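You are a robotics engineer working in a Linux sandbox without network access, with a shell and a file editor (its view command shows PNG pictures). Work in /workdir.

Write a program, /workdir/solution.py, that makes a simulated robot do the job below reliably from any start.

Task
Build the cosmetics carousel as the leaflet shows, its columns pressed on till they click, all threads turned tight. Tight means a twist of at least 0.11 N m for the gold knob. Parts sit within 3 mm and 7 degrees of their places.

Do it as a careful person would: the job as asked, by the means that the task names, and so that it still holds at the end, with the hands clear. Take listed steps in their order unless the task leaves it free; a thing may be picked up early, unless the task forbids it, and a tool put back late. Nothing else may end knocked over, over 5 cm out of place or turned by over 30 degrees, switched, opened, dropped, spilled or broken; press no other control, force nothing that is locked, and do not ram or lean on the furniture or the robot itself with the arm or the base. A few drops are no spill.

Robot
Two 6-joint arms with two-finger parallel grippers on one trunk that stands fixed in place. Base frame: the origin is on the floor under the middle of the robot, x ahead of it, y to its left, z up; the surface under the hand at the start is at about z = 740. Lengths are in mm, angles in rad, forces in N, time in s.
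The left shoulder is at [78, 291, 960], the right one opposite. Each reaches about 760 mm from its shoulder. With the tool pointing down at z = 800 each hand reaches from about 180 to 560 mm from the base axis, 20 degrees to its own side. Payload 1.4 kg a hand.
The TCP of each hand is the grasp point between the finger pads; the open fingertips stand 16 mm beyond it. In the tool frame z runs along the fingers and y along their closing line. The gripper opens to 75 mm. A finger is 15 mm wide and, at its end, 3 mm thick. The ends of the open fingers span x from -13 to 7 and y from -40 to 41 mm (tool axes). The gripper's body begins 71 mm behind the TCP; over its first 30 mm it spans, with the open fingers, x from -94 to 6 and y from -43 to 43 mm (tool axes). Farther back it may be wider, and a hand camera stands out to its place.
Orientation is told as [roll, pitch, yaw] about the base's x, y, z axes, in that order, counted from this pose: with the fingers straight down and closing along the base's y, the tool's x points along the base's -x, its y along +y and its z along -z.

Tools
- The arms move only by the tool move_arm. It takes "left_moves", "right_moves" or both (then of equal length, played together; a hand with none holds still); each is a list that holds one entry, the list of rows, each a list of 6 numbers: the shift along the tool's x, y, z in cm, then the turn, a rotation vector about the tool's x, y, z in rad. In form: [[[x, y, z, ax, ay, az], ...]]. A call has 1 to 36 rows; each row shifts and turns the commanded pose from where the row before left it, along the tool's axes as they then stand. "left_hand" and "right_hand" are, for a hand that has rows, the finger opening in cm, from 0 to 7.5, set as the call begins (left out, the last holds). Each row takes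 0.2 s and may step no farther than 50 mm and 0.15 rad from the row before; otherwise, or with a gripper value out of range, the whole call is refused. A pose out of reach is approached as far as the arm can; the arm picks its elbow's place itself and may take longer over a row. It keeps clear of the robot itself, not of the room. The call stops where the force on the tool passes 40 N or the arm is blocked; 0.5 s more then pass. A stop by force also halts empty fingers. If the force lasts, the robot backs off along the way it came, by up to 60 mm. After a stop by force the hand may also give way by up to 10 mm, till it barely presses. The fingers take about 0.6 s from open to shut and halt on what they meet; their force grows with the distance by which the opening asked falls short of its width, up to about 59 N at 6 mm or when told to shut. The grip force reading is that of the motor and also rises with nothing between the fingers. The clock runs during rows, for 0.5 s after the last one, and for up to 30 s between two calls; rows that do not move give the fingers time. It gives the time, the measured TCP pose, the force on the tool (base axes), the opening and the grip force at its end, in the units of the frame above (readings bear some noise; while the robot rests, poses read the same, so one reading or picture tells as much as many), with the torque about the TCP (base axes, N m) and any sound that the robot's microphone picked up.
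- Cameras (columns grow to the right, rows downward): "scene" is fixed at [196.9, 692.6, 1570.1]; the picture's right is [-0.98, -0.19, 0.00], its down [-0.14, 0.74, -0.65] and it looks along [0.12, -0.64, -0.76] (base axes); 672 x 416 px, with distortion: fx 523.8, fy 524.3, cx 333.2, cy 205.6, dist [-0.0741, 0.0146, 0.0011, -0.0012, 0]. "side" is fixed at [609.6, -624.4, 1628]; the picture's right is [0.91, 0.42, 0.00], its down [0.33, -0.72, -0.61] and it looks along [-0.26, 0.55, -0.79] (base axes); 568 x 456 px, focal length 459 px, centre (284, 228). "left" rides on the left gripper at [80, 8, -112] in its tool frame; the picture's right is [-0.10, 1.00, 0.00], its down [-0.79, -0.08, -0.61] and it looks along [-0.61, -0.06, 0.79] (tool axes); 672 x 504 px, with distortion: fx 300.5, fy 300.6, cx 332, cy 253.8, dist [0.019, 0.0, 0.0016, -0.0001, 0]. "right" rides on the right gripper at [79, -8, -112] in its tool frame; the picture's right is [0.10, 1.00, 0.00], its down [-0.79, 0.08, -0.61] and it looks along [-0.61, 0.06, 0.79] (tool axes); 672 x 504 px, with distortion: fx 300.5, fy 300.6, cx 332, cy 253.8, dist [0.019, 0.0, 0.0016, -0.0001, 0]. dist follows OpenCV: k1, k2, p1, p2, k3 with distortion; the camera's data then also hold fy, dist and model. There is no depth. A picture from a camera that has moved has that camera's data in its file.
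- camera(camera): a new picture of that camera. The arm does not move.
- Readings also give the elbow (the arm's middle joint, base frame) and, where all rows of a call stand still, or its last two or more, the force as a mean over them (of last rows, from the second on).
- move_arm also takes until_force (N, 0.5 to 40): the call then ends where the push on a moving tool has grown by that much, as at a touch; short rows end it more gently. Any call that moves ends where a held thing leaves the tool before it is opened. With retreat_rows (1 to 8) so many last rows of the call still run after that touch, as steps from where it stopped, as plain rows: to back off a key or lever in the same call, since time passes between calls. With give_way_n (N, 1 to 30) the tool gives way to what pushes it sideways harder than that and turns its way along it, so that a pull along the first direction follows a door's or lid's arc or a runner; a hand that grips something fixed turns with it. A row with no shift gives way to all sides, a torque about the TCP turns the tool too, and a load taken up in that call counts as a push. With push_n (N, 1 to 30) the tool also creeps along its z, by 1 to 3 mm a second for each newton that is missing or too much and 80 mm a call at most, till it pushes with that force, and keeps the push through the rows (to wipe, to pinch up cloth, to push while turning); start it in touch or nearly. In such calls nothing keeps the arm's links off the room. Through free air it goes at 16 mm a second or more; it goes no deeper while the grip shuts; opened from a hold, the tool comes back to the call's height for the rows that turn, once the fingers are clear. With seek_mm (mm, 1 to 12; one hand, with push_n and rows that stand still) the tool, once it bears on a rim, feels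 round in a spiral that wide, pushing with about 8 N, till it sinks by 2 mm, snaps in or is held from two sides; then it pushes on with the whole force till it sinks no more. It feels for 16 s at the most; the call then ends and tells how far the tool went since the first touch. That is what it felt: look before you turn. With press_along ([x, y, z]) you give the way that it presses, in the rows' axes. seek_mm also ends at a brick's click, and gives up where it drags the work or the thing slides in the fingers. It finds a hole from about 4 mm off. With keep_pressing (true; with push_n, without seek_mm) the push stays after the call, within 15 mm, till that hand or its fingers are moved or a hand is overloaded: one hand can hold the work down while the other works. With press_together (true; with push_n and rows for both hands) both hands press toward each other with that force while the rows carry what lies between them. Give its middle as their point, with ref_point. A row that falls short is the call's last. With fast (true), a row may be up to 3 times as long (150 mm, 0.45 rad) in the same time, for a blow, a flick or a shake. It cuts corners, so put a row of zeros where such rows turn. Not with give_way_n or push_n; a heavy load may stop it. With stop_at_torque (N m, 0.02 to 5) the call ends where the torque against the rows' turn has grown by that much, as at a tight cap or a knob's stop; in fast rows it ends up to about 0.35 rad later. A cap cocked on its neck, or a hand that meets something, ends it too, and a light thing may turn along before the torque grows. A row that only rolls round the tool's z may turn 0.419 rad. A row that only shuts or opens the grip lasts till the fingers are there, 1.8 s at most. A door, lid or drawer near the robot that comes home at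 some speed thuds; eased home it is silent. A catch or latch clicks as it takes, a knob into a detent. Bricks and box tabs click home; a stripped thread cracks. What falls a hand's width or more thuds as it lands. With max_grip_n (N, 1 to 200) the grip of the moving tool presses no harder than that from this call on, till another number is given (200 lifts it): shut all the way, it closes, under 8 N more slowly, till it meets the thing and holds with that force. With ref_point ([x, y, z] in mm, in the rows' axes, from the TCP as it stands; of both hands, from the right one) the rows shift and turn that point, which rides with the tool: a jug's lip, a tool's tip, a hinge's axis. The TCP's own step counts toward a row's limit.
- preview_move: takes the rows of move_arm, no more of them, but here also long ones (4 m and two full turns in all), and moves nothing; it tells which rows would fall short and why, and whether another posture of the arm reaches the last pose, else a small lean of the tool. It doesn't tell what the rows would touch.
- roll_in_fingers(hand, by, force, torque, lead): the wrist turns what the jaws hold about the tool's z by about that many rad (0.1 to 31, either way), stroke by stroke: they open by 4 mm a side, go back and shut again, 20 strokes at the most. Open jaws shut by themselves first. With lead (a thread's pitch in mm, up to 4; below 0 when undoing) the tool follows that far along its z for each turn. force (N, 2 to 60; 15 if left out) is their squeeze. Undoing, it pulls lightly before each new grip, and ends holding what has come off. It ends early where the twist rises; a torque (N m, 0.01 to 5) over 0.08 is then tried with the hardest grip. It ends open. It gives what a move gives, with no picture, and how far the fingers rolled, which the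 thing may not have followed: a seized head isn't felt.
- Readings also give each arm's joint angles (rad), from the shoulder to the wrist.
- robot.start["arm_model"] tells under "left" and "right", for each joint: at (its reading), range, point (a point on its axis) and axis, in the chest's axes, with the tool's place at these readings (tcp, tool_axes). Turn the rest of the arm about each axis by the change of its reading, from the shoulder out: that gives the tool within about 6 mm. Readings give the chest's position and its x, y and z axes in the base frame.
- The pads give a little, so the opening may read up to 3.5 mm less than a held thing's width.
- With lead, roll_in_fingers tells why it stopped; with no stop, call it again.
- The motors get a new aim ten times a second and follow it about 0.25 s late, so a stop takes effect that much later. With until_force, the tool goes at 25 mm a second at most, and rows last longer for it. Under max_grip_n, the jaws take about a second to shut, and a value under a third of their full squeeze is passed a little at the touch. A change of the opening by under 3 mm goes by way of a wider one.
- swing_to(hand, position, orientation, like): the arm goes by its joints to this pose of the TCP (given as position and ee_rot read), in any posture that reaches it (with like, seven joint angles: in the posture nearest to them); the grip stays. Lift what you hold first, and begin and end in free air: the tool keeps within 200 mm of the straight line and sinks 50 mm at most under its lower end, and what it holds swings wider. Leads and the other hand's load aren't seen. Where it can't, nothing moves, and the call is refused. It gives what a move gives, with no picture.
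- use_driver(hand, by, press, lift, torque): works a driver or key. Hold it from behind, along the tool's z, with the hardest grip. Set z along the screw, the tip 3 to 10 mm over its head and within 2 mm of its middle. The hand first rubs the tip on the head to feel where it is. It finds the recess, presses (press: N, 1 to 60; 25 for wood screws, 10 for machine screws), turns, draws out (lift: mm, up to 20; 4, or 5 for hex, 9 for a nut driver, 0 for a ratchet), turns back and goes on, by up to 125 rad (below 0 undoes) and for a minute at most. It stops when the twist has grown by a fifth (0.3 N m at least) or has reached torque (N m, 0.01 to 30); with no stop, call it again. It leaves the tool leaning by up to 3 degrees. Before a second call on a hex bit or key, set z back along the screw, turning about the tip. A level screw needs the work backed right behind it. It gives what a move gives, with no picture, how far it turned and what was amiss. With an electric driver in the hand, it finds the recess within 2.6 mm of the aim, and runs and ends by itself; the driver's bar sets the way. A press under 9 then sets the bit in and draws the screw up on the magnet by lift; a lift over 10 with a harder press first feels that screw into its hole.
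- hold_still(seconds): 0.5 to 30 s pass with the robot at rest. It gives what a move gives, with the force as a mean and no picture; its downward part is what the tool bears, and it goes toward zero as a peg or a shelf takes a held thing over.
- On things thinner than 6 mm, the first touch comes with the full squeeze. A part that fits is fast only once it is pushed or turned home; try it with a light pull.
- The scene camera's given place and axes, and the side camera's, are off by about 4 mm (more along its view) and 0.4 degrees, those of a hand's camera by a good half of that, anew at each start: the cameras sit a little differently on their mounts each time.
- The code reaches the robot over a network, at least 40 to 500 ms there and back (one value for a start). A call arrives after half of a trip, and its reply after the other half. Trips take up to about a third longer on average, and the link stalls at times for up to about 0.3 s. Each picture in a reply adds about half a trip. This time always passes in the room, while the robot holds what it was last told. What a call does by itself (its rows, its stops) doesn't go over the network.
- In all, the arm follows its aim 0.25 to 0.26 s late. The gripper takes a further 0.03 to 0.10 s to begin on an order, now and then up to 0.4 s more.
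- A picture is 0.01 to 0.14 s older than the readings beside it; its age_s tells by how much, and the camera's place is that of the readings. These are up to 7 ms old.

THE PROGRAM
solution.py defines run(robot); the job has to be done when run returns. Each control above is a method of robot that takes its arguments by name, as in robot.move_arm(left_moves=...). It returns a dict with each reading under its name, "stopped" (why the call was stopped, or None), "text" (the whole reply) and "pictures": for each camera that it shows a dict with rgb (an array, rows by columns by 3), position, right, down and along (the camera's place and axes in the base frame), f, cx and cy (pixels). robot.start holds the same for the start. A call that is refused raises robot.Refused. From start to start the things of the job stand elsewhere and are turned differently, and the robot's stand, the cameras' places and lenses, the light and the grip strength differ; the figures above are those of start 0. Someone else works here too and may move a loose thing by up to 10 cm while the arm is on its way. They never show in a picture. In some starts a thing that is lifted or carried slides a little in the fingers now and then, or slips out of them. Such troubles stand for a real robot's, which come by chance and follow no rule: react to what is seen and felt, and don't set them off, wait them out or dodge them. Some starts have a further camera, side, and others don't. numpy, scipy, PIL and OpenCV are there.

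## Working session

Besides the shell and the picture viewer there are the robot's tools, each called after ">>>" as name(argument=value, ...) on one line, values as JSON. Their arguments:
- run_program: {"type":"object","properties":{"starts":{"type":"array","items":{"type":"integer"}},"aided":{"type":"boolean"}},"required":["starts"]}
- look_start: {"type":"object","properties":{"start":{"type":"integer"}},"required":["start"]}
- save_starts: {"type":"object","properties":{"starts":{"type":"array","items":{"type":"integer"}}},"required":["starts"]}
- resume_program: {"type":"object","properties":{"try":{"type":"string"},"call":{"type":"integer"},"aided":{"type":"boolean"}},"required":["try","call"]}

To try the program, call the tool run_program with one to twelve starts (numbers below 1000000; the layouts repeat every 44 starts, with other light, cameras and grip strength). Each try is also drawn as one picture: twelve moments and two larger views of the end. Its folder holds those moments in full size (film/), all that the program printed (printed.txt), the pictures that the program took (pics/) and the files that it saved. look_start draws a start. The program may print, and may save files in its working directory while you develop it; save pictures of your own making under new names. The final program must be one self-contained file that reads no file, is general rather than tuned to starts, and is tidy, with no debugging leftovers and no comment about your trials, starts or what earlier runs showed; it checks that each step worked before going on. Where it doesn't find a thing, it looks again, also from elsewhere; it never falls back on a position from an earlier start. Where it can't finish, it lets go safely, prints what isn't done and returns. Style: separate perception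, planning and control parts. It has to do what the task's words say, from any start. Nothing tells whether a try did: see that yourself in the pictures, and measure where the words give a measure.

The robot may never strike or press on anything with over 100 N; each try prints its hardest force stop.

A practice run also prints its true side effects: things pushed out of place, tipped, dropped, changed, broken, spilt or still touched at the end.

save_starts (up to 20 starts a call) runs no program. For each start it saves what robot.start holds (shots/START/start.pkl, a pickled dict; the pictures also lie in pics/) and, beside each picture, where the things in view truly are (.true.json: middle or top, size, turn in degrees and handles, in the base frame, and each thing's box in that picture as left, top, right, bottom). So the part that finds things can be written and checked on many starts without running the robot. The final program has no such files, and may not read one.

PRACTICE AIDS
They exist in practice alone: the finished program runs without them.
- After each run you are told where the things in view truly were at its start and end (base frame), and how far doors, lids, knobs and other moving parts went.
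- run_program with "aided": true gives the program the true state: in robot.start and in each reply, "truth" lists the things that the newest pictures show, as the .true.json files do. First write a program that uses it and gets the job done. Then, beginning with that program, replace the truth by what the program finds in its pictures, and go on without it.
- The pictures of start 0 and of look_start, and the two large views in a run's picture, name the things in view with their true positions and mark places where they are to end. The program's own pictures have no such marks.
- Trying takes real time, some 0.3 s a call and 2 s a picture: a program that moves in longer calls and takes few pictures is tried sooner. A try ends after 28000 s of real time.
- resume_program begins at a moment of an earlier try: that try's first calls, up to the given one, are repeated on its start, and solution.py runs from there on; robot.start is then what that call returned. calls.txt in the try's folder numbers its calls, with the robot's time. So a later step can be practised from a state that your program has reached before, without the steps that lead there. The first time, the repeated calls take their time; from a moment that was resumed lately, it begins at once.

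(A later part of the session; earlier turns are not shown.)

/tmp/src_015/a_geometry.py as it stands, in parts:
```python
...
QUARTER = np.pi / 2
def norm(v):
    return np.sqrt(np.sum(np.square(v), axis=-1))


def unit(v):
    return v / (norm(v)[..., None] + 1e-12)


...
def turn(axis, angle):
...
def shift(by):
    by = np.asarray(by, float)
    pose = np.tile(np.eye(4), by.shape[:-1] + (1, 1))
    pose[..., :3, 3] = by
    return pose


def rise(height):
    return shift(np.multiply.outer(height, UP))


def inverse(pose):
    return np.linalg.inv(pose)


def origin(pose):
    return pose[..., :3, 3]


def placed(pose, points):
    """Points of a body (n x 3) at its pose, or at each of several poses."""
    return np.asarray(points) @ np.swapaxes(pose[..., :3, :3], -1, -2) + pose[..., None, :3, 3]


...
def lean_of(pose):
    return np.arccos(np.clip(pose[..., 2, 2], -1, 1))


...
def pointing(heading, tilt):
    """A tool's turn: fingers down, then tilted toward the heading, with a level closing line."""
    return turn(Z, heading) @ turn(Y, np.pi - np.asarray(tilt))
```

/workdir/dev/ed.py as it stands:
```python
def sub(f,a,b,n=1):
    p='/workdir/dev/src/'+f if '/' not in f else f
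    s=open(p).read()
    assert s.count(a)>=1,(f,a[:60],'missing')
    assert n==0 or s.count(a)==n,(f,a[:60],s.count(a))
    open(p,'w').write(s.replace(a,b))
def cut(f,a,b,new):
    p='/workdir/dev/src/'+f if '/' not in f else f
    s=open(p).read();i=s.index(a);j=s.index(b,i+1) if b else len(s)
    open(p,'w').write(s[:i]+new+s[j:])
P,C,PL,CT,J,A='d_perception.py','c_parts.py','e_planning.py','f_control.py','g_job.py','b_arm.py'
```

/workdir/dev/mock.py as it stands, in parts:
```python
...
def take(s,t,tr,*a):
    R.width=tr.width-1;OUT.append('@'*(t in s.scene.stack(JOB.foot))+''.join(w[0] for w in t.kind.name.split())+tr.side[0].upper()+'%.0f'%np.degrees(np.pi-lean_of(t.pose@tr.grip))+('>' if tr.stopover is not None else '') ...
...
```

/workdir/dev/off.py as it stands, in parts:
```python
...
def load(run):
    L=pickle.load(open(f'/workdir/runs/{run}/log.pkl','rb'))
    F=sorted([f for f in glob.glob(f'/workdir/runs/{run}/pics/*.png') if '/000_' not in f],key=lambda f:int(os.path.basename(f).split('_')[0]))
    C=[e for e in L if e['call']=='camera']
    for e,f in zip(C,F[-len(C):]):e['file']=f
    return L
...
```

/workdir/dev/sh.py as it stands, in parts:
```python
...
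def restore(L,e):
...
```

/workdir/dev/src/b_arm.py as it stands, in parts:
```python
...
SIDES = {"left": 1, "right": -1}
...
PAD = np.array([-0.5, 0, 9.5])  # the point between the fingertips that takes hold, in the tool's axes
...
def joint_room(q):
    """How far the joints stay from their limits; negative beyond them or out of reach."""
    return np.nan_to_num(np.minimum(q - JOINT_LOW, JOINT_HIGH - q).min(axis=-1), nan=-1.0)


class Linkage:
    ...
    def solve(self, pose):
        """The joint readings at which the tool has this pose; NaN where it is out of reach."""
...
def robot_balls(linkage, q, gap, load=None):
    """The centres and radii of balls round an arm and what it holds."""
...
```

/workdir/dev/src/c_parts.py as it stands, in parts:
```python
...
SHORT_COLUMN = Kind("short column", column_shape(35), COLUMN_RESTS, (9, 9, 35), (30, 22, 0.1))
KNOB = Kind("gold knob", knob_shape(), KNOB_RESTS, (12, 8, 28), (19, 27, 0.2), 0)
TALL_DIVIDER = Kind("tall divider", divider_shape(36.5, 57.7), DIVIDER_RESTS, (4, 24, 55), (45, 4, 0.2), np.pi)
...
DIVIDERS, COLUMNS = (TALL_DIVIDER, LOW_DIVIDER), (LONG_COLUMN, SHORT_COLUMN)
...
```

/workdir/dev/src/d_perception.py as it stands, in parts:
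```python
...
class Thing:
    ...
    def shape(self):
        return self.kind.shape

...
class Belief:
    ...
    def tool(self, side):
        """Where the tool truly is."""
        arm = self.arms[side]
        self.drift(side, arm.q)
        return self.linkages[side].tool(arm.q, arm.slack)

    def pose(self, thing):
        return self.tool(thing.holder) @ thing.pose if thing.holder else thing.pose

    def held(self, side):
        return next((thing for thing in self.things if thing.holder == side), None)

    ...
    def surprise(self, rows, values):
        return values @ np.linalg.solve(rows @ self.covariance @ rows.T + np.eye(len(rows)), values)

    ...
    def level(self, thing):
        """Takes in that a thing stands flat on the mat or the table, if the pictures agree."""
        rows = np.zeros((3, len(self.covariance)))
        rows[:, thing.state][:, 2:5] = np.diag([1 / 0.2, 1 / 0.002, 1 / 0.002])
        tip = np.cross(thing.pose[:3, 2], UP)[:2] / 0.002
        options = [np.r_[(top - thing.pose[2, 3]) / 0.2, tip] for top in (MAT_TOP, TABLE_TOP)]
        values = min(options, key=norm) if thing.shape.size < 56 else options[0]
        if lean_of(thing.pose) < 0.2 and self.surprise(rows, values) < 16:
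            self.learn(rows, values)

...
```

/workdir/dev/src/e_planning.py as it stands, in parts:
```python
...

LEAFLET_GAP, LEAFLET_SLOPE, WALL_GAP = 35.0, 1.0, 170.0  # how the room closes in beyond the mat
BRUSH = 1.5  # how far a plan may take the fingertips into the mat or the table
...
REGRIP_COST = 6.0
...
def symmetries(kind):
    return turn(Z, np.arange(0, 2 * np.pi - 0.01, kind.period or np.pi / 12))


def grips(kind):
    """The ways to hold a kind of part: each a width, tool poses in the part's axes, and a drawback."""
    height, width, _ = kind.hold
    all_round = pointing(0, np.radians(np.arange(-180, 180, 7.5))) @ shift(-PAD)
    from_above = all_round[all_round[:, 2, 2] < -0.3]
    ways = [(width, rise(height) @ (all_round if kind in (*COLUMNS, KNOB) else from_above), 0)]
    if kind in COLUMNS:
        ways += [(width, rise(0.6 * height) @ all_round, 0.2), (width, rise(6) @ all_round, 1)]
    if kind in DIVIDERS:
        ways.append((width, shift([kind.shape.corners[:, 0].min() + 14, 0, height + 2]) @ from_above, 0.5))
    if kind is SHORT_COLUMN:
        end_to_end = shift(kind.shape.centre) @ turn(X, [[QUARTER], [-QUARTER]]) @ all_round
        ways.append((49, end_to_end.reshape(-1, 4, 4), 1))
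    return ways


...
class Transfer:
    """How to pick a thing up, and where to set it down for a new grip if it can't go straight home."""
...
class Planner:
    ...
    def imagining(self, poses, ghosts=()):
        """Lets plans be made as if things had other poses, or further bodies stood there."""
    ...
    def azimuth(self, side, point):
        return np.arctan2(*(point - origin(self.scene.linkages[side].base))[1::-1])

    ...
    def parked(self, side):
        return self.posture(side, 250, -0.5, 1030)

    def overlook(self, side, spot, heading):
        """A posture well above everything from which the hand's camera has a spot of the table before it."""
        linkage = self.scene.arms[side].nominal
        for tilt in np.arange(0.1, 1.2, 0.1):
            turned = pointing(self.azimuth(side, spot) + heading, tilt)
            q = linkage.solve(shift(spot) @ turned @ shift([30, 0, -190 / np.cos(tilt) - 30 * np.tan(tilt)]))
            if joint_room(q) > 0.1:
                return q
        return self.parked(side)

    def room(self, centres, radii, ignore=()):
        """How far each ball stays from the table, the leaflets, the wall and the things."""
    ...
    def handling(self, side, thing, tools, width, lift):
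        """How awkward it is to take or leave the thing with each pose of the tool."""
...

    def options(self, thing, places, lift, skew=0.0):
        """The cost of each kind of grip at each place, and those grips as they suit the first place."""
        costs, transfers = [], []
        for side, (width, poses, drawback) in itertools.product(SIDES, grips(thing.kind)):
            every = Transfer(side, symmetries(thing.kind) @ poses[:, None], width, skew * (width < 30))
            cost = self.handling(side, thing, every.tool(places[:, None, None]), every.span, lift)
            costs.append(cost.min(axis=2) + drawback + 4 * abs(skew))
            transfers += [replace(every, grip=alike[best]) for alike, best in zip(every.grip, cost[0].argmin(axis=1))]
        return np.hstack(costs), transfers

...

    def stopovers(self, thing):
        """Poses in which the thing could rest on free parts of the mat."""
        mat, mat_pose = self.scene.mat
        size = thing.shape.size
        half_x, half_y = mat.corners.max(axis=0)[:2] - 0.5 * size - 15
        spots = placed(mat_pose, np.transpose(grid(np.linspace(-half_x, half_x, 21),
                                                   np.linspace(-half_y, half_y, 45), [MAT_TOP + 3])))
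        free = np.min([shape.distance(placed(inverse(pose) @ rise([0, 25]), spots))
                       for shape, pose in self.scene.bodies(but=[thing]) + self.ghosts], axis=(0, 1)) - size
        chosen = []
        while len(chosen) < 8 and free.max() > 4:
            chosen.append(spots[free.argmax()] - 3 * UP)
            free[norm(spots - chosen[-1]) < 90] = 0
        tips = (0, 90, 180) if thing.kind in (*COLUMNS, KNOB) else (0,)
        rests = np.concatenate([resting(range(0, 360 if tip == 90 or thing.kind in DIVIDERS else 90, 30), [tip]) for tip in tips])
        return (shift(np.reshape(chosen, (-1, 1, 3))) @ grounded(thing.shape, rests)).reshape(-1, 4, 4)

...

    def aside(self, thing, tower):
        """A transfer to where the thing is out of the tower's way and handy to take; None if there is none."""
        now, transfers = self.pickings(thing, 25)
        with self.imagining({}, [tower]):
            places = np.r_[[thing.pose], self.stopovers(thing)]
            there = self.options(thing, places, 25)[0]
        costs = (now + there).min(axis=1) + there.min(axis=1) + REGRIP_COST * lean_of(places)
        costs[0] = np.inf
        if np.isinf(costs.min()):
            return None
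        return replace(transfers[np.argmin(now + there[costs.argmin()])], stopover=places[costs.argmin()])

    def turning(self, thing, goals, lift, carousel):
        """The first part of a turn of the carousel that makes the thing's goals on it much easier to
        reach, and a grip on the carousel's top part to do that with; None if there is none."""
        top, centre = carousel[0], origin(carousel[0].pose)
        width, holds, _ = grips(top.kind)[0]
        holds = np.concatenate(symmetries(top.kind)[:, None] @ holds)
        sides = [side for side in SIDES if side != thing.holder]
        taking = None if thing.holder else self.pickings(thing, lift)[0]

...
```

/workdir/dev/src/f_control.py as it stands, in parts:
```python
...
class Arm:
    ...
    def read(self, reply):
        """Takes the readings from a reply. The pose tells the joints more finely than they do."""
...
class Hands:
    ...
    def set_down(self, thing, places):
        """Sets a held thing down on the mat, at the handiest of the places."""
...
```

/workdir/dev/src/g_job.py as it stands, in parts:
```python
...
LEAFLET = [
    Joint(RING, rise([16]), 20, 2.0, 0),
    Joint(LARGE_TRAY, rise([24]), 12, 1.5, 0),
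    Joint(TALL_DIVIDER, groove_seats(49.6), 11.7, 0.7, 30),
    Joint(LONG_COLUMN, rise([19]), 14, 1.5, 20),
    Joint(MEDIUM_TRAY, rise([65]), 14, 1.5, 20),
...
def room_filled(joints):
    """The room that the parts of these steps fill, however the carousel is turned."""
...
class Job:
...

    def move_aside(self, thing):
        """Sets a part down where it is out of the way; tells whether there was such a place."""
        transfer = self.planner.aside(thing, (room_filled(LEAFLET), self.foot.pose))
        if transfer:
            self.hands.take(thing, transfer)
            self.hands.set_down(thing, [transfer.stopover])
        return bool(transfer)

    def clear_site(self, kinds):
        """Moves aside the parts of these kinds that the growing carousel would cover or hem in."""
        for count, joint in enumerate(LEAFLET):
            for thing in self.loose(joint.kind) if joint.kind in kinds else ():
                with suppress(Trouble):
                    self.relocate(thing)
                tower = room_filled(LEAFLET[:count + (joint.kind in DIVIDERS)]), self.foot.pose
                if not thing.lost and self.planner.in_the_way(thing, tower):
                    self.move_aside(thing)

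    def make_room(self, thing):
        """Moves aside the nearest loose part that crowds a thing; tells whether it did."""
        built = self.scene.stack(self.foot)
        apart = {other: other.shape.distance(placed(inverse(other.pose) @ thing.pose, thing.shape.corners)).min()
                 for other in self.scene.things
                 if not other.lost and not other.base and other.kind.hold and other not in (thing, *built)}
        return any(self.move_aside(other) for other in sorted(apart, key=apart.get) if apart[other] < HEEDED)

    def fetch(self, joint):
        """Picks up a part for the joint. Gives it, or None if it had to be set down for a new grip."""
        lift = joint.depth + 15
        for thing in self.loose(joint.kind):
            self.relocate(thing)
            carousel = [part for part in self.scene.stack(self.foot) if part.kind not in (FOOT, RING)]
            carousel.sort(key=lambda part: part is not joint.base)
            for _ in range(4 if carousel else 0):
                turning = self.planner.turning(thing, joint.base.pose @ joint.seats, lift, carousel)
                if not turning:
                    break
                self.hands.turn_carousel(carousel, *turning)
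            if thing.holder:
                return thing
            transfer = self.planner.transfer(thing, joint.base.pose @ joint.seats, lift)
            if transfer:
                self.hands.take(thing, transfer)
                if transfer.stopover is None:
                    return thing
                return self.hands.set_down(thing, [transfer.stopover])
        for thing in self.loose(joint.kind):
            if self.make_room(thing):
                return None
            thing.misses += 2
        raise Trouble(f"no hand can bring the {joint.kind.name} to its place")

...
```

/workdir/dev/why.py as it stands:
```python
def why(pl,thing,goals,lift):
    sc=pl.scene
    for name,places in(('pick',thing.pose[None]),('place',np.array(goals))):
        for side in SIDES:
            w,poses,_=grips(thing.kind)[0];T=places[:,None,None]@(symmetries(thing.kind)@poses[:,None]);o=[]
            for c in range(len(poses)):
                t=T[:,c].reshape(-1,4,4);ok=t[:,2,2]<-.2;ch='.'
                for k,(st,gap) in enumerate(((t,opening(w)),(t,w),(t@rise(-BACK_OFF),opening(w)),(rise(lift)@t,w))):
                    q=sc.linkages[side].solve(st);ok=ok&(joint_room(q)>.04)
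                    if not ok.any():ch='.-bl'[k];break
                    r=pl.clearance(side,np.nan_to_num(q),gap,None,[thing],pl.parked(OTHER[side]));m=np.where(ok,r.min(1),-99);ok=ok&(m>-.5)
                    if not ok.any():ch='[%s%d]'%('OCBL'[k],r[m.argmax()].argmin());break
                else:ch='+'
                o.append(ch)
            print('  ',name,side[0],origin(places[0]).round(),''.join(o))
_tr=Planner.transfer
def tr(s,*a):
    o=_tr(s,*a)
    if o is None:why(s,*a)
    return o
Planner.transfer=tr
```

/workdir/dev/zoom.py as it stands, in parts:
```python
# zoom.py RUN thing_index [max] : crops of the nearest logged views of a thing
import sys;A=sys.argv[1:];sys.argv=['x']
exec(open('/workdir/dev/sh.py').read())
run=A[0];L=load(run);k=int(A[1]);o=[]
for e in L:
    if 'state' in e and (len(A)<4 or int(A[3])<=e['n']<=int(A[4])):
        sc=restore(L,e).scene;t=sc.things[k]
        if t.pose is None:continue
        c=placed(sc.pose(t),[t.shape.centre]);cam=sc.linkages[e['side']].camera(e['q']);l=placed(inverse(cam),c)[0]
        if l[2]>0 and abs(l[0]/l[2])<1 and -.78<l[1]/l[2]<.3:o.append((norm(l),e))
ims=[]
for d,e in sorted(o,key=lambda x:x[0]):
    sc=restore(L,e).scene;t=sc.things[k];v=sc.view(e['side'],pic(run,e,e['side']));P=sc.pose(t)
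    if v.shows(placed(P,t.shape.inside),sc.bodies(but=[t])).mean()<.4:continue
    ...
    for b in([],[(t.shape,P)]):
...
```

View /workdir/dev/m.png

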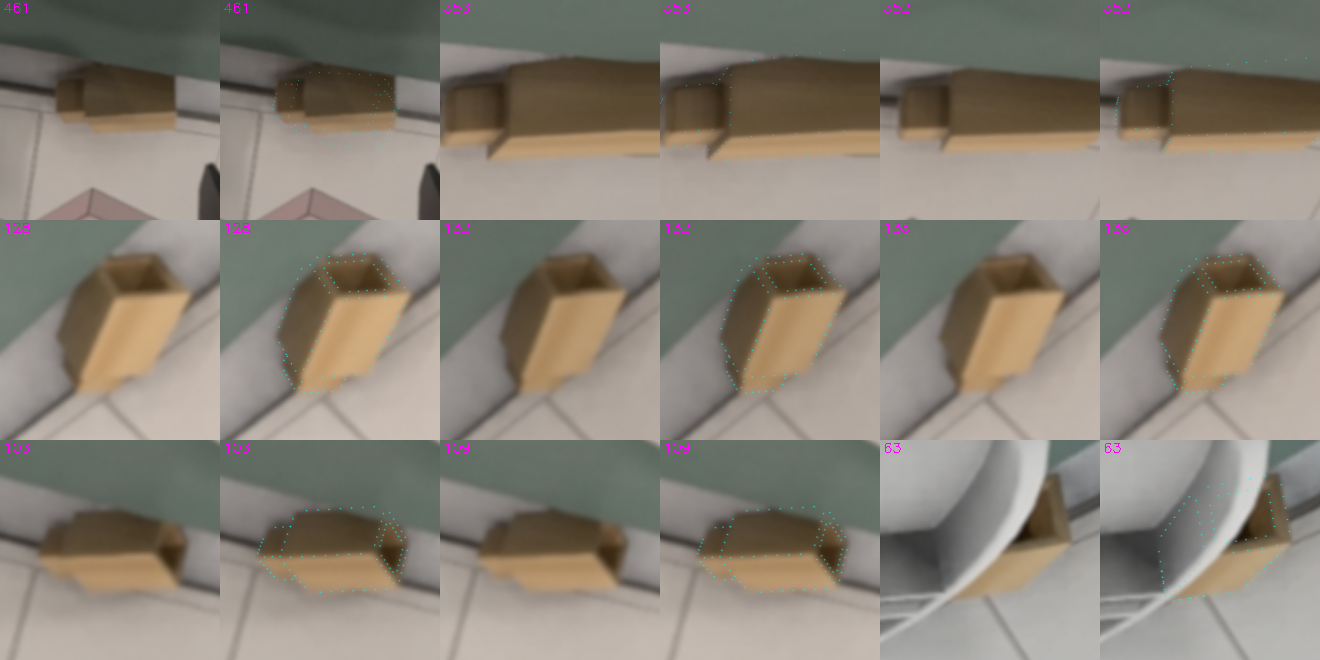

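```bash
cd /workdir; python - <<'E'
exec(open('/workdir/dev/ed.py').read())
sub(PL,"= 35.0, 1.0, 170.0","= 38.0, 1.0, 170.0")
sub(PL,"""    if kind is SHORT_COLUMN:
        end_to_end""","""    if kind is KNOB:
        ways.append((15, rise(2) @ all_round[all_round[:, 2, 2] > 0.6], 2))
    if kind is SHORT_COLUMN:
        end_to_end""")
cut(PL,"    def options(self","    def stopovers(",'''    def options(self, thing, places, lift, skew=0.0, high=0.0):
        """The cost of each kind of grip at each place, and those grips as they suit the first place.
        The hand may come askew, or take hold higher up than it should."""
        costs, transfers = [], []
        turns = inverse(places[0]) @ rise(high) @ places[0] @ symmetries(thing.kind)
        for side, (width, poses, drawback) in itertools.product(SIDES, grips(thing.kind)):
            every = Transfer(side, turns @ poses[:, None], width, skew * (width < 30))
            cost = self.handling(side, thing, every.tool(places[:, None, None]), every.span, lift)
            costs.append(cost.min(axis=2) + drawback + 4 * abs(skew) + 0.4 * high)
            transfers += [replace(every, grip=alike[best]) for alike, best in zip(every.grip, cost[0].argmin(axis=1))]
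        return np.hstack(costs), transfers

    def pickings(self, thing, lift):
        """The cost of each kind of grip on the thing where it is, and those grips."""
        skews = (0, 0.35, -0.35, 0.7, -0.7, 1, -1) if thing.kind in COLUMNS else (0,)
        highs = (0, 5) if thing.kind in (*COLUMNS, KNOB) and lean_of(thing.pose) > 0.8 else (0,)
        costs, transfers = zip(*(self.options(thing, thing.pose[None], lift, skew, high)
                                 for skew, high in itertools.product(skews, highs)))
        costs = np.vstack(costs)
        return costs.min(axis=0), [transfers[best][i] for i, best in enumerate(costs.argmin(axis=0))]

''')
cut(PL,"        for tilt in np.arange(0.1, 1.2, 0.1):","        return self.parked(side)",'''        for height, tilt in itertools.product((190, 270, 350), np.arange(0.1, 1.2, 0.1)):
            turned = pointing(self.azimuth(side, spot) + heading, tilt)
            q = linkage.solve(shift(spot) @ turned @ shift([30, 0, -height / np.cos(tilt) - 30 * np.tan(tilt)]))
            if joint_room(q) > 0.1 and self.room(*robot_balls(linkage, q, 75)).min() > 20:
                return q
''')
cut(PL,"    def aside(self","    def turning(",'''    def feasible(self, thing, goals, lift, poses):
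        """Whether a thing could be taken where it is and left at a goal, if others had these poses."""
        with self.imagining(poses):
            return np.isfinite(self.pickings(thing, lift)[0].min() + self.options(thing, goals, lift)[0].min())

    def asides(self, thing, tower):
        """Transfers to where the thing is out of the tower's way, those first that leave it handiest."""
        now, transfers = self.pickings(thing, 25)
        with self.imagining({}, [tower]):
            places = np.r_[[thing.pose], self.stopovers(thing)]
            there = self.options(thing, places, 25)[0]
        costs = (now + there).min(axis=1) + there.min(axis=1) + REGRIP_COST * lean_of(places)
        return [replace(transfers[np.argmin(now + there[i])], stopover=places[i])
                for i in np.argsort(costs) if i and np.isfinite(costs[i])]

''')
cut(J,"    def move_aside(self","    def clear_site(",'''    def move_aside(self, thing, suits=lambda place: True):
        """Sets a part down where it is out of the way; tells whether there was such a place."""
        for transfer in self.planner.asides(thing, (room_filled(LEAFLET), self.foot.pose)):
            if suits(transfer.stopover):
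                self.hands.take(thing, transfer)
                self.hands.set_down(thing, [transfer.stopover])
                return True
        return False

''')
cut(J,"    def make_room(self","    def fetch(",'''    def make_room(self, thing, goals, lift):
        """Moves aside a loose part that keeps the hands from a thing or its goals; tells whether it did."""
        others = [other for other in self.scene.things
                  if not other.lost and not other.base and other.kind.hold and other not in (thing, self.foot)]
        others.sort(key=lambda other: norm(origin(other.pose - thing.pose)) - other.shape.size)
        gone = {}
        while others and not self.planner.feasible(thing, goals, lift, gone):
            gone[others.pop(0)] = None
        if not gone or not self.planner.feasible(thing, goals, lift, gone):
            return False
        hindrance = list(gone)[-1]
        return self.move_aside(hindrance, lambda place: self.planner.feasible(thing, goals, lift, gone | {hindrance: place}))

''')
sub(J,"if self.make_room(thing):","if self.make_room(thing, joint.base.pose @ joint.seats, lift):")
E
(python dev/mock.py 39 11 16 > /tmp/m1.txt 2>&1 &  python dev/mock.py 22 38 > /tmp/m2.txt 2>&1; wait); cut -c1-330 /tmp/m1.txt | awk '!s[$0]++' | head -40;  cut -c1-330 /tmp/m2.txt | awk '!s[$0]++' | head -30
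```

```text
The carousel is built.
39 24 cpu 939 s 356 97 grR22 scR46> ltL37 tdR8 tdR23 tdR8 tdL30 lcR15 mtR23 ldR15 ldR30 @mtR23 ldR15 ldR30 scR15 stL45 scR47> scL37 bpR30 gkR38 @tdL63 @gkR38
11 21 cpu 886 s 333 92 grR8 ltL38 tdR0 tdR0 tdR15 tdR0 lcR30 mtR23 ldR15 ldR15 ldR0 ldR0 scR22 stR23 scR15 bpR23 gkL52> gkL15 @tdL43 @gkR37
16 30 cpu 943 s 348 96 grR8 ltL30 tdR0 tdR0 tdR8 tdR8 lcR7 mtR15 ldR15 ldR7 ldR7 ldR7 scR0 stR23 scR25> scL37 bpR15 gkR47> gkL37 @tdL43 @gkR38
   pick l [650.  88. 748.] ..............[O32][O32][O32][O32][O32]
   pick r [650.  88. 748.] ..................[O32]
   place l [ 580. -157.  772.] ..................+
   place r [ 580. -157.  772.] +++++++++b.++++++++
   pick l [ 757. -117.  748.] ................................................
   pick r [ 757. -117.  748.] .................................[O8][O8][O32]............
   place l [ 580. -157.  991.] .................................++.............
   place r [ 580. -157.  991.] ..............bbbb...........++++++.............
Trying again: no hand can bring the gold knob to its place.
Not done: the gold knob is not in its place.
22 41 cpu 945 s 338 100 grR22 scR45> lcR30> ltL45> ltR53 tdR15 tdR30 tdR30 tdR45 lcR23 mtR38 ldR23 ldR38 @mtR45 ldR23 ldR38 scR45 stR38 scR37 bpR38
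The carousel is built.
38 27 cpu 981 s 361 100 grR30 gkR63> ltL37 tdR23 tdR45 tdL45 tdR53 lcL45 mtR37 ldR30 ldR45 @mtL45 ldR30 ldR45 scR37 stR45 scR52> scL30 bpR45 gkR15 @tdL47 @gkR60
```

```bash
cd /workdir; cat > /tmp/a.py <<'E'
import sys;sys.argv=['x']
exec(open('/workdir/dev/sh.py').read())
L=load('016_start4422');e=[e for e in L if 'state' in e][-1];job=restore(L,e);sc=job.scene;pl=job.planner
t=sc.things[-1];print(t.pose);side='right';lk=sc.linkages[side];print(origin(lk.base),L[0]['out'].keys())
az=pl.azimuth(side,origin(t.pose));print(norm((origin(t.pose)-origin(lk.base))[:2]))
for roll in(0,15,30,45):
 for tilt in (45,50,55,60,65,70):
  r=np.arange(600,780.);P=shift(np.c_[lk.base[0,3]+r*np.cos(az),lk.base[1,3]+r*np.sin(az),r*0+767])@pointing(az,np.radians(tilt))@turn(Z,np.radians(roll))@shift(-PAD)
  q=lk.solve(P);i=np.flatnonzero(joint_room(q)>.04)[-1];c,ra=robot_balls(lk,q[i],40)
  print(roll,tilt,r[i],q[i],(c[:,2]-ra).min().round(),(c[:,2]-ra).argmin())
print(pickle.load(open('/workdir/shots/22/start.pkl','rb'))['arm_model']['right'])
E
python /tmp/a.py | cut -c1-1200; python dev/zoom.py 016_start4422 19 3
```

```text
[[   0.99    0.03    0.14  757.62]
 [  -0.03    1.     -0.04 -116.05]
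 [  -0.14    0.04    0.99  748.35]
 [   0.      0.      0.      1.  ]]
[  70.23 -302.63  957.42] dict_keys(['stopped', 'text', 'clock', 'left_position', 'left_ee_rot', 'left_ft_force', 'left_wrist_torque', 'left_finger_gap', 'left_grip_force', 'left_joint angles', 'left_elbow', 'right_position', 'right_ee_rot', 'right_ft_force', 'right_wrist_torque', 'right_finger_gap', 'right_grip_force', 'right_joint angles', 'right_elbow', 'chest position', 'chest axes', 'pictures'])
712.2597936727299
0 45 677.0 [ 0.26  1.45  0.42  0.47 -0.02  0.05] 757.0 33
0 50 695.0 [ 0.26  1.47  0.42  0.35 -0.02  0.05] 757.0 33
0 55 712.0 [ 0.26  1.52  0.39  0.25 -0.02  0.05] 750.0 31
0 60 726.0 [ 0.26  1.54  0.41  0.12 -0.02  0.05] 736.0 31
0 65 739.0 [ 0.26  1.58  0.39  0.01 -0.02  0.05] 723.0 31
0 70 749.0 [ 0.26  1.62  0.39 -0.11 -0.02  0.05] 710.0 31
15 45 679.0 [ 0.24  1.46  0.39  0.48 -0.03  0.3 ] 753.0 49
15 50 696.0 [ 0.24  1.47  0.42  0.35 -0.04  0.3 ] 753.0 49
15 55 713.0 [ 0.24  1.52  0.39  0.25 -0.04  0.3 ] 750.0 32
15 60 727.0 [ 0.24  1.55  0.4   0.13 -0.04  0.3 ] 737.0 32
15 65 739.0 [ 0.24  1.58  0.41 -0.   -0.04  0.31] 724.0 32
15 70 749.0 [ 0.24  1.61  0.4  -0.12 -0.04  0.31] 710.0 32
30 45 682.0 [ 0.22  1.47  0.4   0.47 -0.05  0.55] 750.0 49
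30 50 699.0 [ 0.22  1.49  0.42  0.35 -0.05  0.55] 749.0 49
30 55 715.0 [ 0.22  1.52  0.4   0.24 -0.05  0.55] 749.0 49
30 60 729.0 [ 0.22  1.56  0.39  0.12 -0.05  0.56] 743.0 32
30 65 740.0 [ 0.22  1.58  0.42 -0.02 -0.05  0.56] 730.0 32
30 70 750.0 [ 0.22  1.63  0.39 -0.12 -0.05  0.56] 717.0 32
45 45 687.0 [ 0.2   1.48  0.4   0.46 -0.06  0.8 ] 747.0 49
45 50 704.0 [ 0.2   1.51  0.39  0.35 -0.06  0.8 ] 746.0 49
45 55 719.0 [ 0.2   1.54  0.39  0.23 -0.06  0.8 ] 745.0 49
45 60 732.0 [ 0.2   1.57  0.39  0.11 -0.07  0.81] 745.0 49
45 65 742.0 [ 0.2   1.59  0.42 -0.03 -0.07  0.81] 740.0 32
45 70 751.0 [ 0.2   1.64  0.4  -0.14 -0.07  0.82] 728.0 32
{'at': [0.22427, 0.16493, 0.0, 1.50412, 1.46957, 1.55928, 0.21677], 'range': [[-2.58309, 3.01942], [-1.53589, 2.05949], [0.0, 0.0], [0.03491, 3.05433], [-1.53589, 1.53589], [0.03491, 3.10669], [-2.05949, 2.05949]], 'point': [[60.0, -300.0, -40.9], [79.5, -295.5, 0.0], [79.5, -295.5, 0.0], [121.7, -285.9, 260.4], [365.2, -230.3, 296.1], [403.9, -221.5, 222.2], [365.4, -229.9, 186.8]], 'axis': [[0.0, 0.0, 1.0], [-0.2225, 0.9749, 0.0], [0.0, 0.0, 0.0], [-0.2225, 0.9749, 0.0], [-0.2225, 0.9749, 0.0], [-0.9749, -0.2225, -0.003], [0.0003, 0.0119, -0.9999]], 'slides': [False, False, False, False, False, False, False], 'tcp': [321.5, -228.7, 55.8], 'tool_axes': [[-1.0, -0.0077, -0.0004], [-0.0077, 0.9999, 0.0119], [0.0003, 0.0119, -0.9999]]}
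```

View /workdir/dev/m.png

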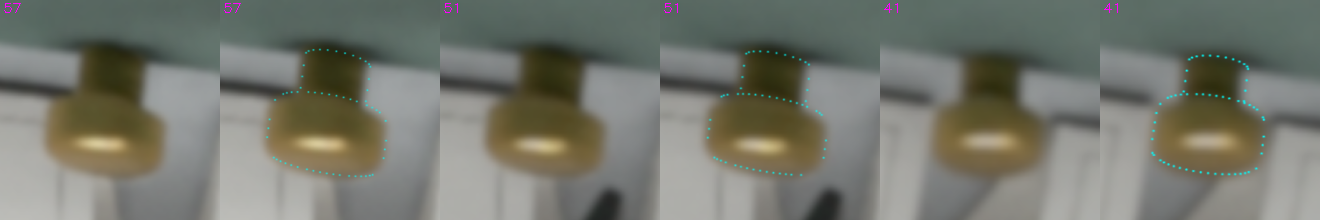

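```bash
cd /workdir; python - <<'E'
exec(open('/workdir/dev/ed.py').read())
sub(PL,"np.radians(np.arange(-180, 180, 7.5))","np.radians(np.arange(-180, 180, 3.75 if kind is KNOB else 7.5))")
sub(PL,"highs = (0, 5) if thing.kind in (*COLUMNS, KNOB) and lean_of(thing.pose) > 0.8 else (0,)","highs = (0, 3.5) if thing.kind is KNOB else (0, 5) if thing.kind in COLUMNS and lean_of(thing.pose) > 0.8 else (0,)")
sub(P,"""        if lean_of(thing.pose) < 0.2 and self.surprise(rows, values) < 16:
""","""        if lean_of(thing.pose) < 0.25 and (thing.kind is KNOB or self.surprise(rows, values) < 16):
""")
sub(P,"stands flat on the mat or the table, if the pictures agree.\"\"\"","stands flat on the mat or the table, if the pictures agree. They tell the\n        shiny knob's lean only roughly.\"\"\"")
E
python dev/rs.py 016_start4422 | tail -3 | cut -c1-300 & python dev/rs.py 016_start4419 | tail -3 | cut -c1-300; wait;  python dev/mock.py 22 | tail -4; python dev/zoom.py 016_start4438 11 9 480 680
```

```text
016_start4419 19 33
016_start4422 22 44
   place r [ 580. -157.  991.] ............................bbbbbbb......................++++++++++++...........................
Trying again: no hand can bring the gold knob to its place.
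Not done: the gold knob is not in its place.
22 61 cpu 945 s 338 100 grR22 scR45> lcR30> ltL45> ltR53 tdR15 tdR30 tdR30 tdR45 lcR23 mtR38 ldR23 ldR38 @mtR45 ldR23 ldR38 scR45 stR38 scR37 bpR38
```

View /workdir/dev/m.png

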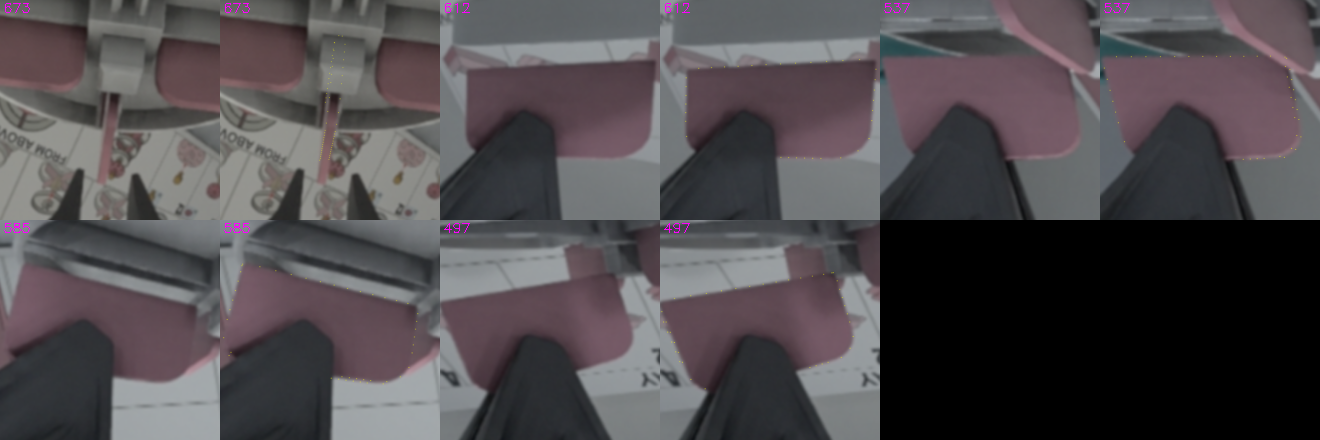

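```bash
cd /workdir; python dev/sh.py 016_start4438 522,336,170,90 600,336,170,90 657,336,170,90 537 585 612 662,336,170,90 673,336,140,110 712; cat runs/016_start4438/printed.txt | tail -5; ls runs/016_start4438/film
```

```text
Trying again: the large tray is not where it was.
Trying again: the low divider does not go in.
Trying again: the low divider does not go in.
CAPPED
real 3900 cpu 104 sim 1548
00_0s.png
01_47s.png
02_114s.png
03_184s.png
04_264s.png
05_366s.png
06_511s.png
07_713s.png
08_926s.png
09_1143s.png
10_1338s.png
11_1548s.png
```

View /workdir/dev/m.png

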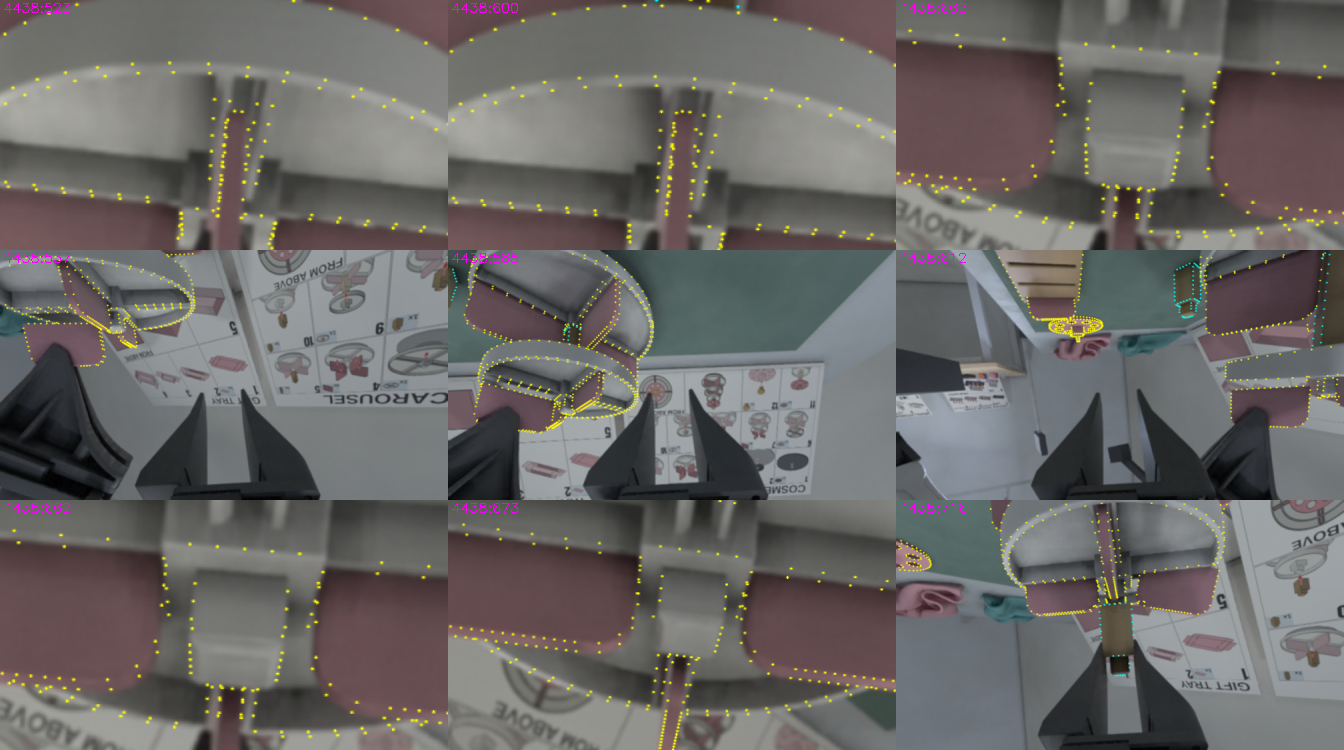

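```bash
cd /workdir; python dev/sh.py big 016_start4438 585,150,190,150 537,150,100,150 600,340,165,45 716,340,110,150 740 765
```

```text
(no output)
```

View /workdir/dev/m.png

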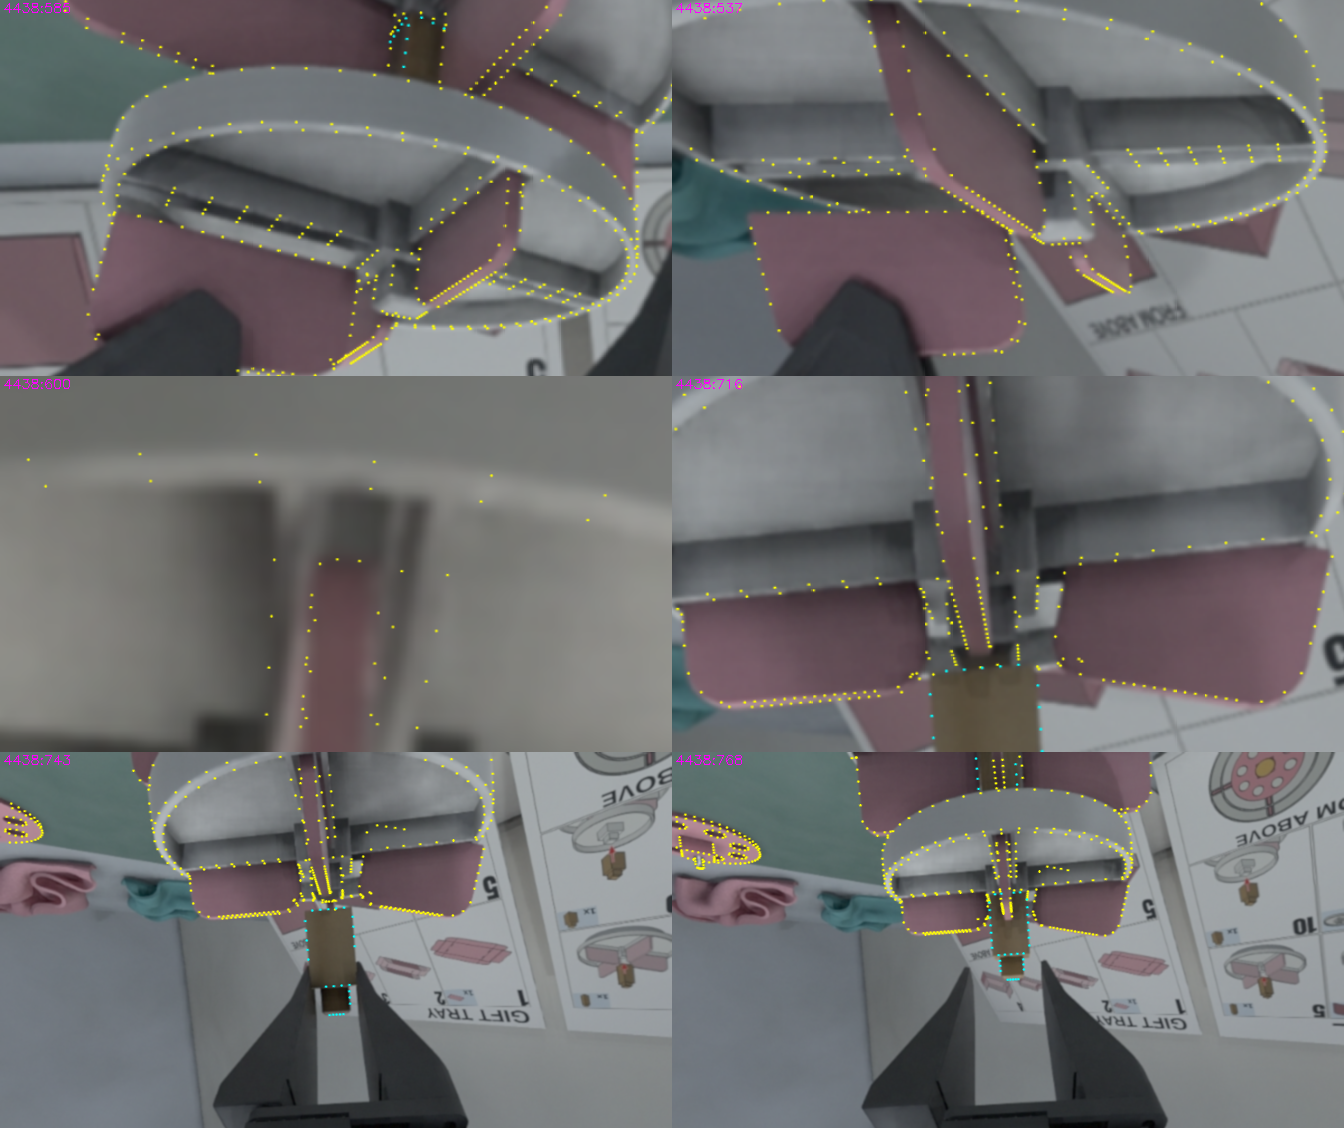

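```bash
cd /workdir; cat > dev/dv.py <<'E'
# believed divider poses before and after each insertion
import sys;A=sys.argv[1:];sys.argv=['x']
exec(open('/workdir/dev/sh.py').read())
for run in A:
    L=load(run);ns=[int(l.split()[0]) for l in open(f'/workdir/runs/{run}/trace.txt') if '  short' in l]
    for n in sorted(set(ns)):
        e=[e for e in L if 'state' in e and e['n']<n][-1];sc=restore(L,e).scene
        t=sc.held(L[n].get('side'))
        if not t or t.kind not in DIVIDERS or 'aims' not in L[n]:continue
        b=sc.things[1 if t.kind is TALL_DIVIDER else 2];lk=sc.linkages[t.holder];R=49.6 if t.kind is TALL_DIVIDER else 39.6;h=R-13.1
        pre=[x for x in L[:n] if x.get('side')==t.holder and 'q' in x][-1];o=''
        for q,sl in((pre['q'],sc.arms[t.holder].slack),(L[n]['q'],L[n]['slack'])):
            P=inverse(b.pose)@lk.tool(q,sl)@t.pose;a=np.round(np.arctan2(P[1,3],P[0,3])/QUARTER)*QUARTER;S=turn(Z,a)@shift([R,0,3])
            c=placed(inverse(S)@P,[[-h,0,0],[h,0,0]]);c=c[np.argsort(c[:,0])]-[[-h,0,0],[h,0,0]];o+=' | in %4.1f %4.1f %4.1f out %4.1f %4.1f %4.1f'%tuple(c.ravel())
        near=(b.pose@S)[:3,0]@unit(origin(lk.base-b.pose))
        print(run[-2:],n,t.kind.name[0],'%4.1f'%near,o,((L[n]['q']-pre['q'])*1e3).round().astype(int))
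E
python dev/dv.py 016_start4438 016_start4439 016_start4413
```

```text
38 96 t  0.8  | in -2.3 -1.6 24.4 out -2.5 -1.6 19.5 | in  0.5 -0.8  0.4 out  0.5 -0.6  0.3 [-10  91 -97  67 -31  -1]
38 126 t -0.8  | in  2.9  1.3 22.5 out  2.9  1.3 23.8 | in  9.0  5.7 11.4 out  9.0  5.8 14.0 [ -1  22  13 -58  -4   3]
38 144 t -0.8  | in  0.9  1.4 18.5 out  0.9  1.2 19.1 | in  0.7 -0.2  0.7 out  0.7 -0.4  0.9 [ -4  20  32 -47  -6   0]
38 192 t  0.5  | in -0.4  1.3 20.1 out -0.5  1.2 16.1 | in -2.1  6.2 12.3 out -2.1  6.0 10.1 [ 11  17 -19 -14  30  11]
38 247 t  0.5  | in -0.0  0.4 16.0 out -0.2  0.6 11.5 | in -0.3  0.9  1.4 out -0.3  0.8  0.8 [ 18  34 -44  20  54  20]
38 304 t  0.5  | in -0.1 -1.6 22.7 out -0.3 -1.5 18.2 | in  0.3 -0.6  1.3 out  0.3 -0.8  0.7 [-16  55 -64  48 -51  21]
38 415 l  0.8  | in -1.7 -1.2 27.7 out -1.8 -1.1 23.9 | in -7.5 -3.2 26.4 out -7.6 -3.4 23.5 [  -9   56 -102   59  -15    4]
38 434 l  0.8  | in -0.8 -0.5 19.9 out -0.9 -0.5 16.8 | in -0.0 -0.2  2.6 out -0.0 -0.0  2.2 [-11  62 -63  46 -31  -1]
38 457 l -0.9  | in  0.3  0.2 15.5 out  0.3  0.1 16.0 | in  1.7  0.7  3.8 out  1.7  0.8  4.4 [ -3   4  40 -49  -5  -1]
38 493 l  1.0  | in -1.2 -0.7 22.9 out -1.3 -0.6 19.5 | in -3.1  1.1 17.4 out -3.1  1.0 16.0 [  1  60 -99  77   4  -1]
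38 516 l  1.0  | in -0.6 -0.1 19.7 out -0.7 -0.0 16.9 | in -0.4  1.3 12.0 out -0.4  1.2 11.2 [ 12  34 -46  45  30  -8]
38 524 l  1.0  | in -0.7  0.8 21.0 out -0.8  0.8 17.8 | in -0.7  0.5 11.7 out -0.7  0.6 10.8 [  0  47 -67  67  -1   0]
38 533 l  1.0  | in -1.1 -0.4 20.4 out -1.2 -0.3 17.1 | in -0.9  0.6 11.9 out -0.9  0.6 10.9 [ 11  42 -61  60  24  -9]
38 553 l  1.0  | in -0.0 -0.5 18.3 out -0.1 -0.3 15.6 | in -1.5  1.9 11.5 out -1.5  1.9 10.6 [  9  41 -59  49  23  -6]
38 558 l  1.0  | in -1.1  0.1 19.2 out -1.2  0.1 16.1 | in -1.6  2.0 11.3 out -1.6  2.0 10.3 [  7  42 -61  57  19  -7]
38 581 l  1.0  | in -1.3  1.0 20.7 out -1.4  1.0 17.3 | in -2.2  1.1 11.7 out -2.2  1.1 10.5 [  4  48 -67  62   7   0]
38 592 l  0.9  | in -0.6 -0.0 19.0 out -0.7  0.0 15.7 | in -1.7  2.0 12.0 out -1.7  1.9 11.1 [ 10  46 -73  68  27  -7]
38 601 l  0.9  | in -0.8  0.9 18.6 out -0.9  0.9 15.6 | in -1.6  2.0 12.2 out -1.6  1.7 11.2 [  8  41 -65  60  20   0]
38 608 l  1.0  | in -0.8 -0.2 19.5 out -0.9 -0.1 16.6 | in -1.5  1.4 11.9 out -1.5  1.5 10.8 [  7  39 -53  47  17  -7]
38 635 l  0.9  | in  0.3  1.1 19.7 out  0.2  1.2 16.9 | in -1.1  1.5 10.6 out -1.1  1.2  9.6 [ 10  37 -42  34  21   1]
38 654 l  0.9  | in -1.7 -0.3 20.0 out -1.8 -0.4 17.0 | in -1.5  1.4 10.8 out -1.5  1.2  9.9 [  1  43 -57  54   8  -5]
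38 668 l -1.0  | in  2.0 -0.4 27.1 out  2.0 -0.5 28.7 | in  4.3 -0.1  3.2 out  4.3 -0.1  4.3 [  1  19  54 -61  -6   1]
38 692 l  1.0  | in -0.5  0.3 16.5 out -0.6  0.3 13.8 | in -0.7  0.7  0.4 out -0.7  0.6  0.1 [  6  76 -91  62  10   1]
39 91 t  0.9  | in -2.7 -0.2 22.3 out -2.9 -0.1 17.7 | in  0.6  0.2  0.6 out  0.6  0.3  0.4 [  0  85 -69  46   0   0]
39 112 t -0.9  | in  1.5 -0.1 15.5 out  1.5 -0.1 16.0 | in  0.9  0.1  0.3 out  0.9  0.0  0.2 [  3  18  26 -37   6   1]
39 136 t  0.1  | in -0.0  3.9 21.6 out -0.0  3.8 21.5 | in -0.2  0.1  0.6 out -0.2  0.0  0.3 [  0  31  28 -34  -1  -1]
39 156 t -0.1  | in  0.4 -0.2 14.0 out  0.4 -0.2 14.1 | in -0.2  0.1  0.9 out -0.2 -0.1  0.9 [  0   2  49 -51   1   1]
39 238 l  1.0  | in -1.4 -0.5 21.1 out -1.5 -0.5 17.9 | in -0.8  0.3  0.2 out -0.8  0.3  0.2 [ -2  73 -48  36  -2  -1]
39 261 l -1.0  | in  0.4 -0.2 15.6 out  0.4 -0.1 16.3 | in  0.6  0.6  0.6 out  0.6  0.7  0.5 [ -1  23  17 -27  -6   3]
39 317 l  0.8  | in -1.9  1.1 24.1 out -2.0  1.3 20.6 | in  0.5 -0.4  0.0 out  0.5 -0.5  0.0 [ 13  77 -46  34  30   9]
39 344 l -0.8  | in  0.1 -0.3 13.3 out  0.1 -0.3 13.7 | in  0.3 -0.7  0.0 out  0.3 -0.7 -0.0 [  1  16  23 -32   3   1]
13 119 t  0.7  | in -1.6 -2.1 22.6 out -1.7 -2.0 17.8 | in  0.7  0.7  0.2 out  0.7  1.2  0.1 [-16  82 -46  24 -29 -21]
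13 138 t  0.6  | in -1.7  2.2 22.5 out -1.8  2.4 17.9 | in  0.5 -0.1 -0.0 out  0.5 -0.1 -0.1 [ 23  70 -25   2  45  23]
13 161 t -0.6  | in  1.6 -1.7 17.0 out  1.6 -1.7 18.0 | in -0.9  0.0  5.6 out -0.9  0.1  5.6 [  2  20  12 -15   6  -1]
13 179 t -0.7  | in  2.1  1.1 16.9 out  2.1  1.2 17.8 | in  0.2 -0.7 -0.7 out  0.2 -1.1 -0.5 [  4  31  17 -28  11   7]
13 251 l  0.8  | in -0.3 -1.1 19.7 out -0.4 -1.0 16.0 | in  1.3 -0.6  0.2 out  1.3 -0.2  0.3 [-21  65 -30  19 -47 -16]
13 274 l  0.6  | in -0.6  1.2 21.6 out -0.7  1.4 18.5 | in -0.7  2.7 11.0 out -0.7  2.5  9.8 [ 17  25  -1 -13  38  16]
13 294 l  0.6  | in -0.7  1.0 20.4 out -0.8  1.1 17.6 | in -4.1  5.4 14.9 out -4.2  5.2 13.6 [ 17  33 -31   4  31  17]
13 301 l  0.6  | in -0.7  1.5 18.8 out -0.8  1.5 16.0 | in  0.7 -0.5 -0.3 out  0.7 -0.6 -0.5 [ 20  40   9 -15  37  12]
13 323 l -0.8  | in  0.7  0.4 15.6 out  0.7  0.4 16.5 | in -0.4 -0.1  0.3 out -0.4 -0.1  0.3 [ -2  22  24 -27  -3   0]
13 347 l -0.6  | in  0.6 -0.1 13.1 out  0.6 -0.1 13.1 | in  0.5  0.1  0.1 out  0.5  0.0  0.3 [  0  -2  54 -55  -1   1]
```

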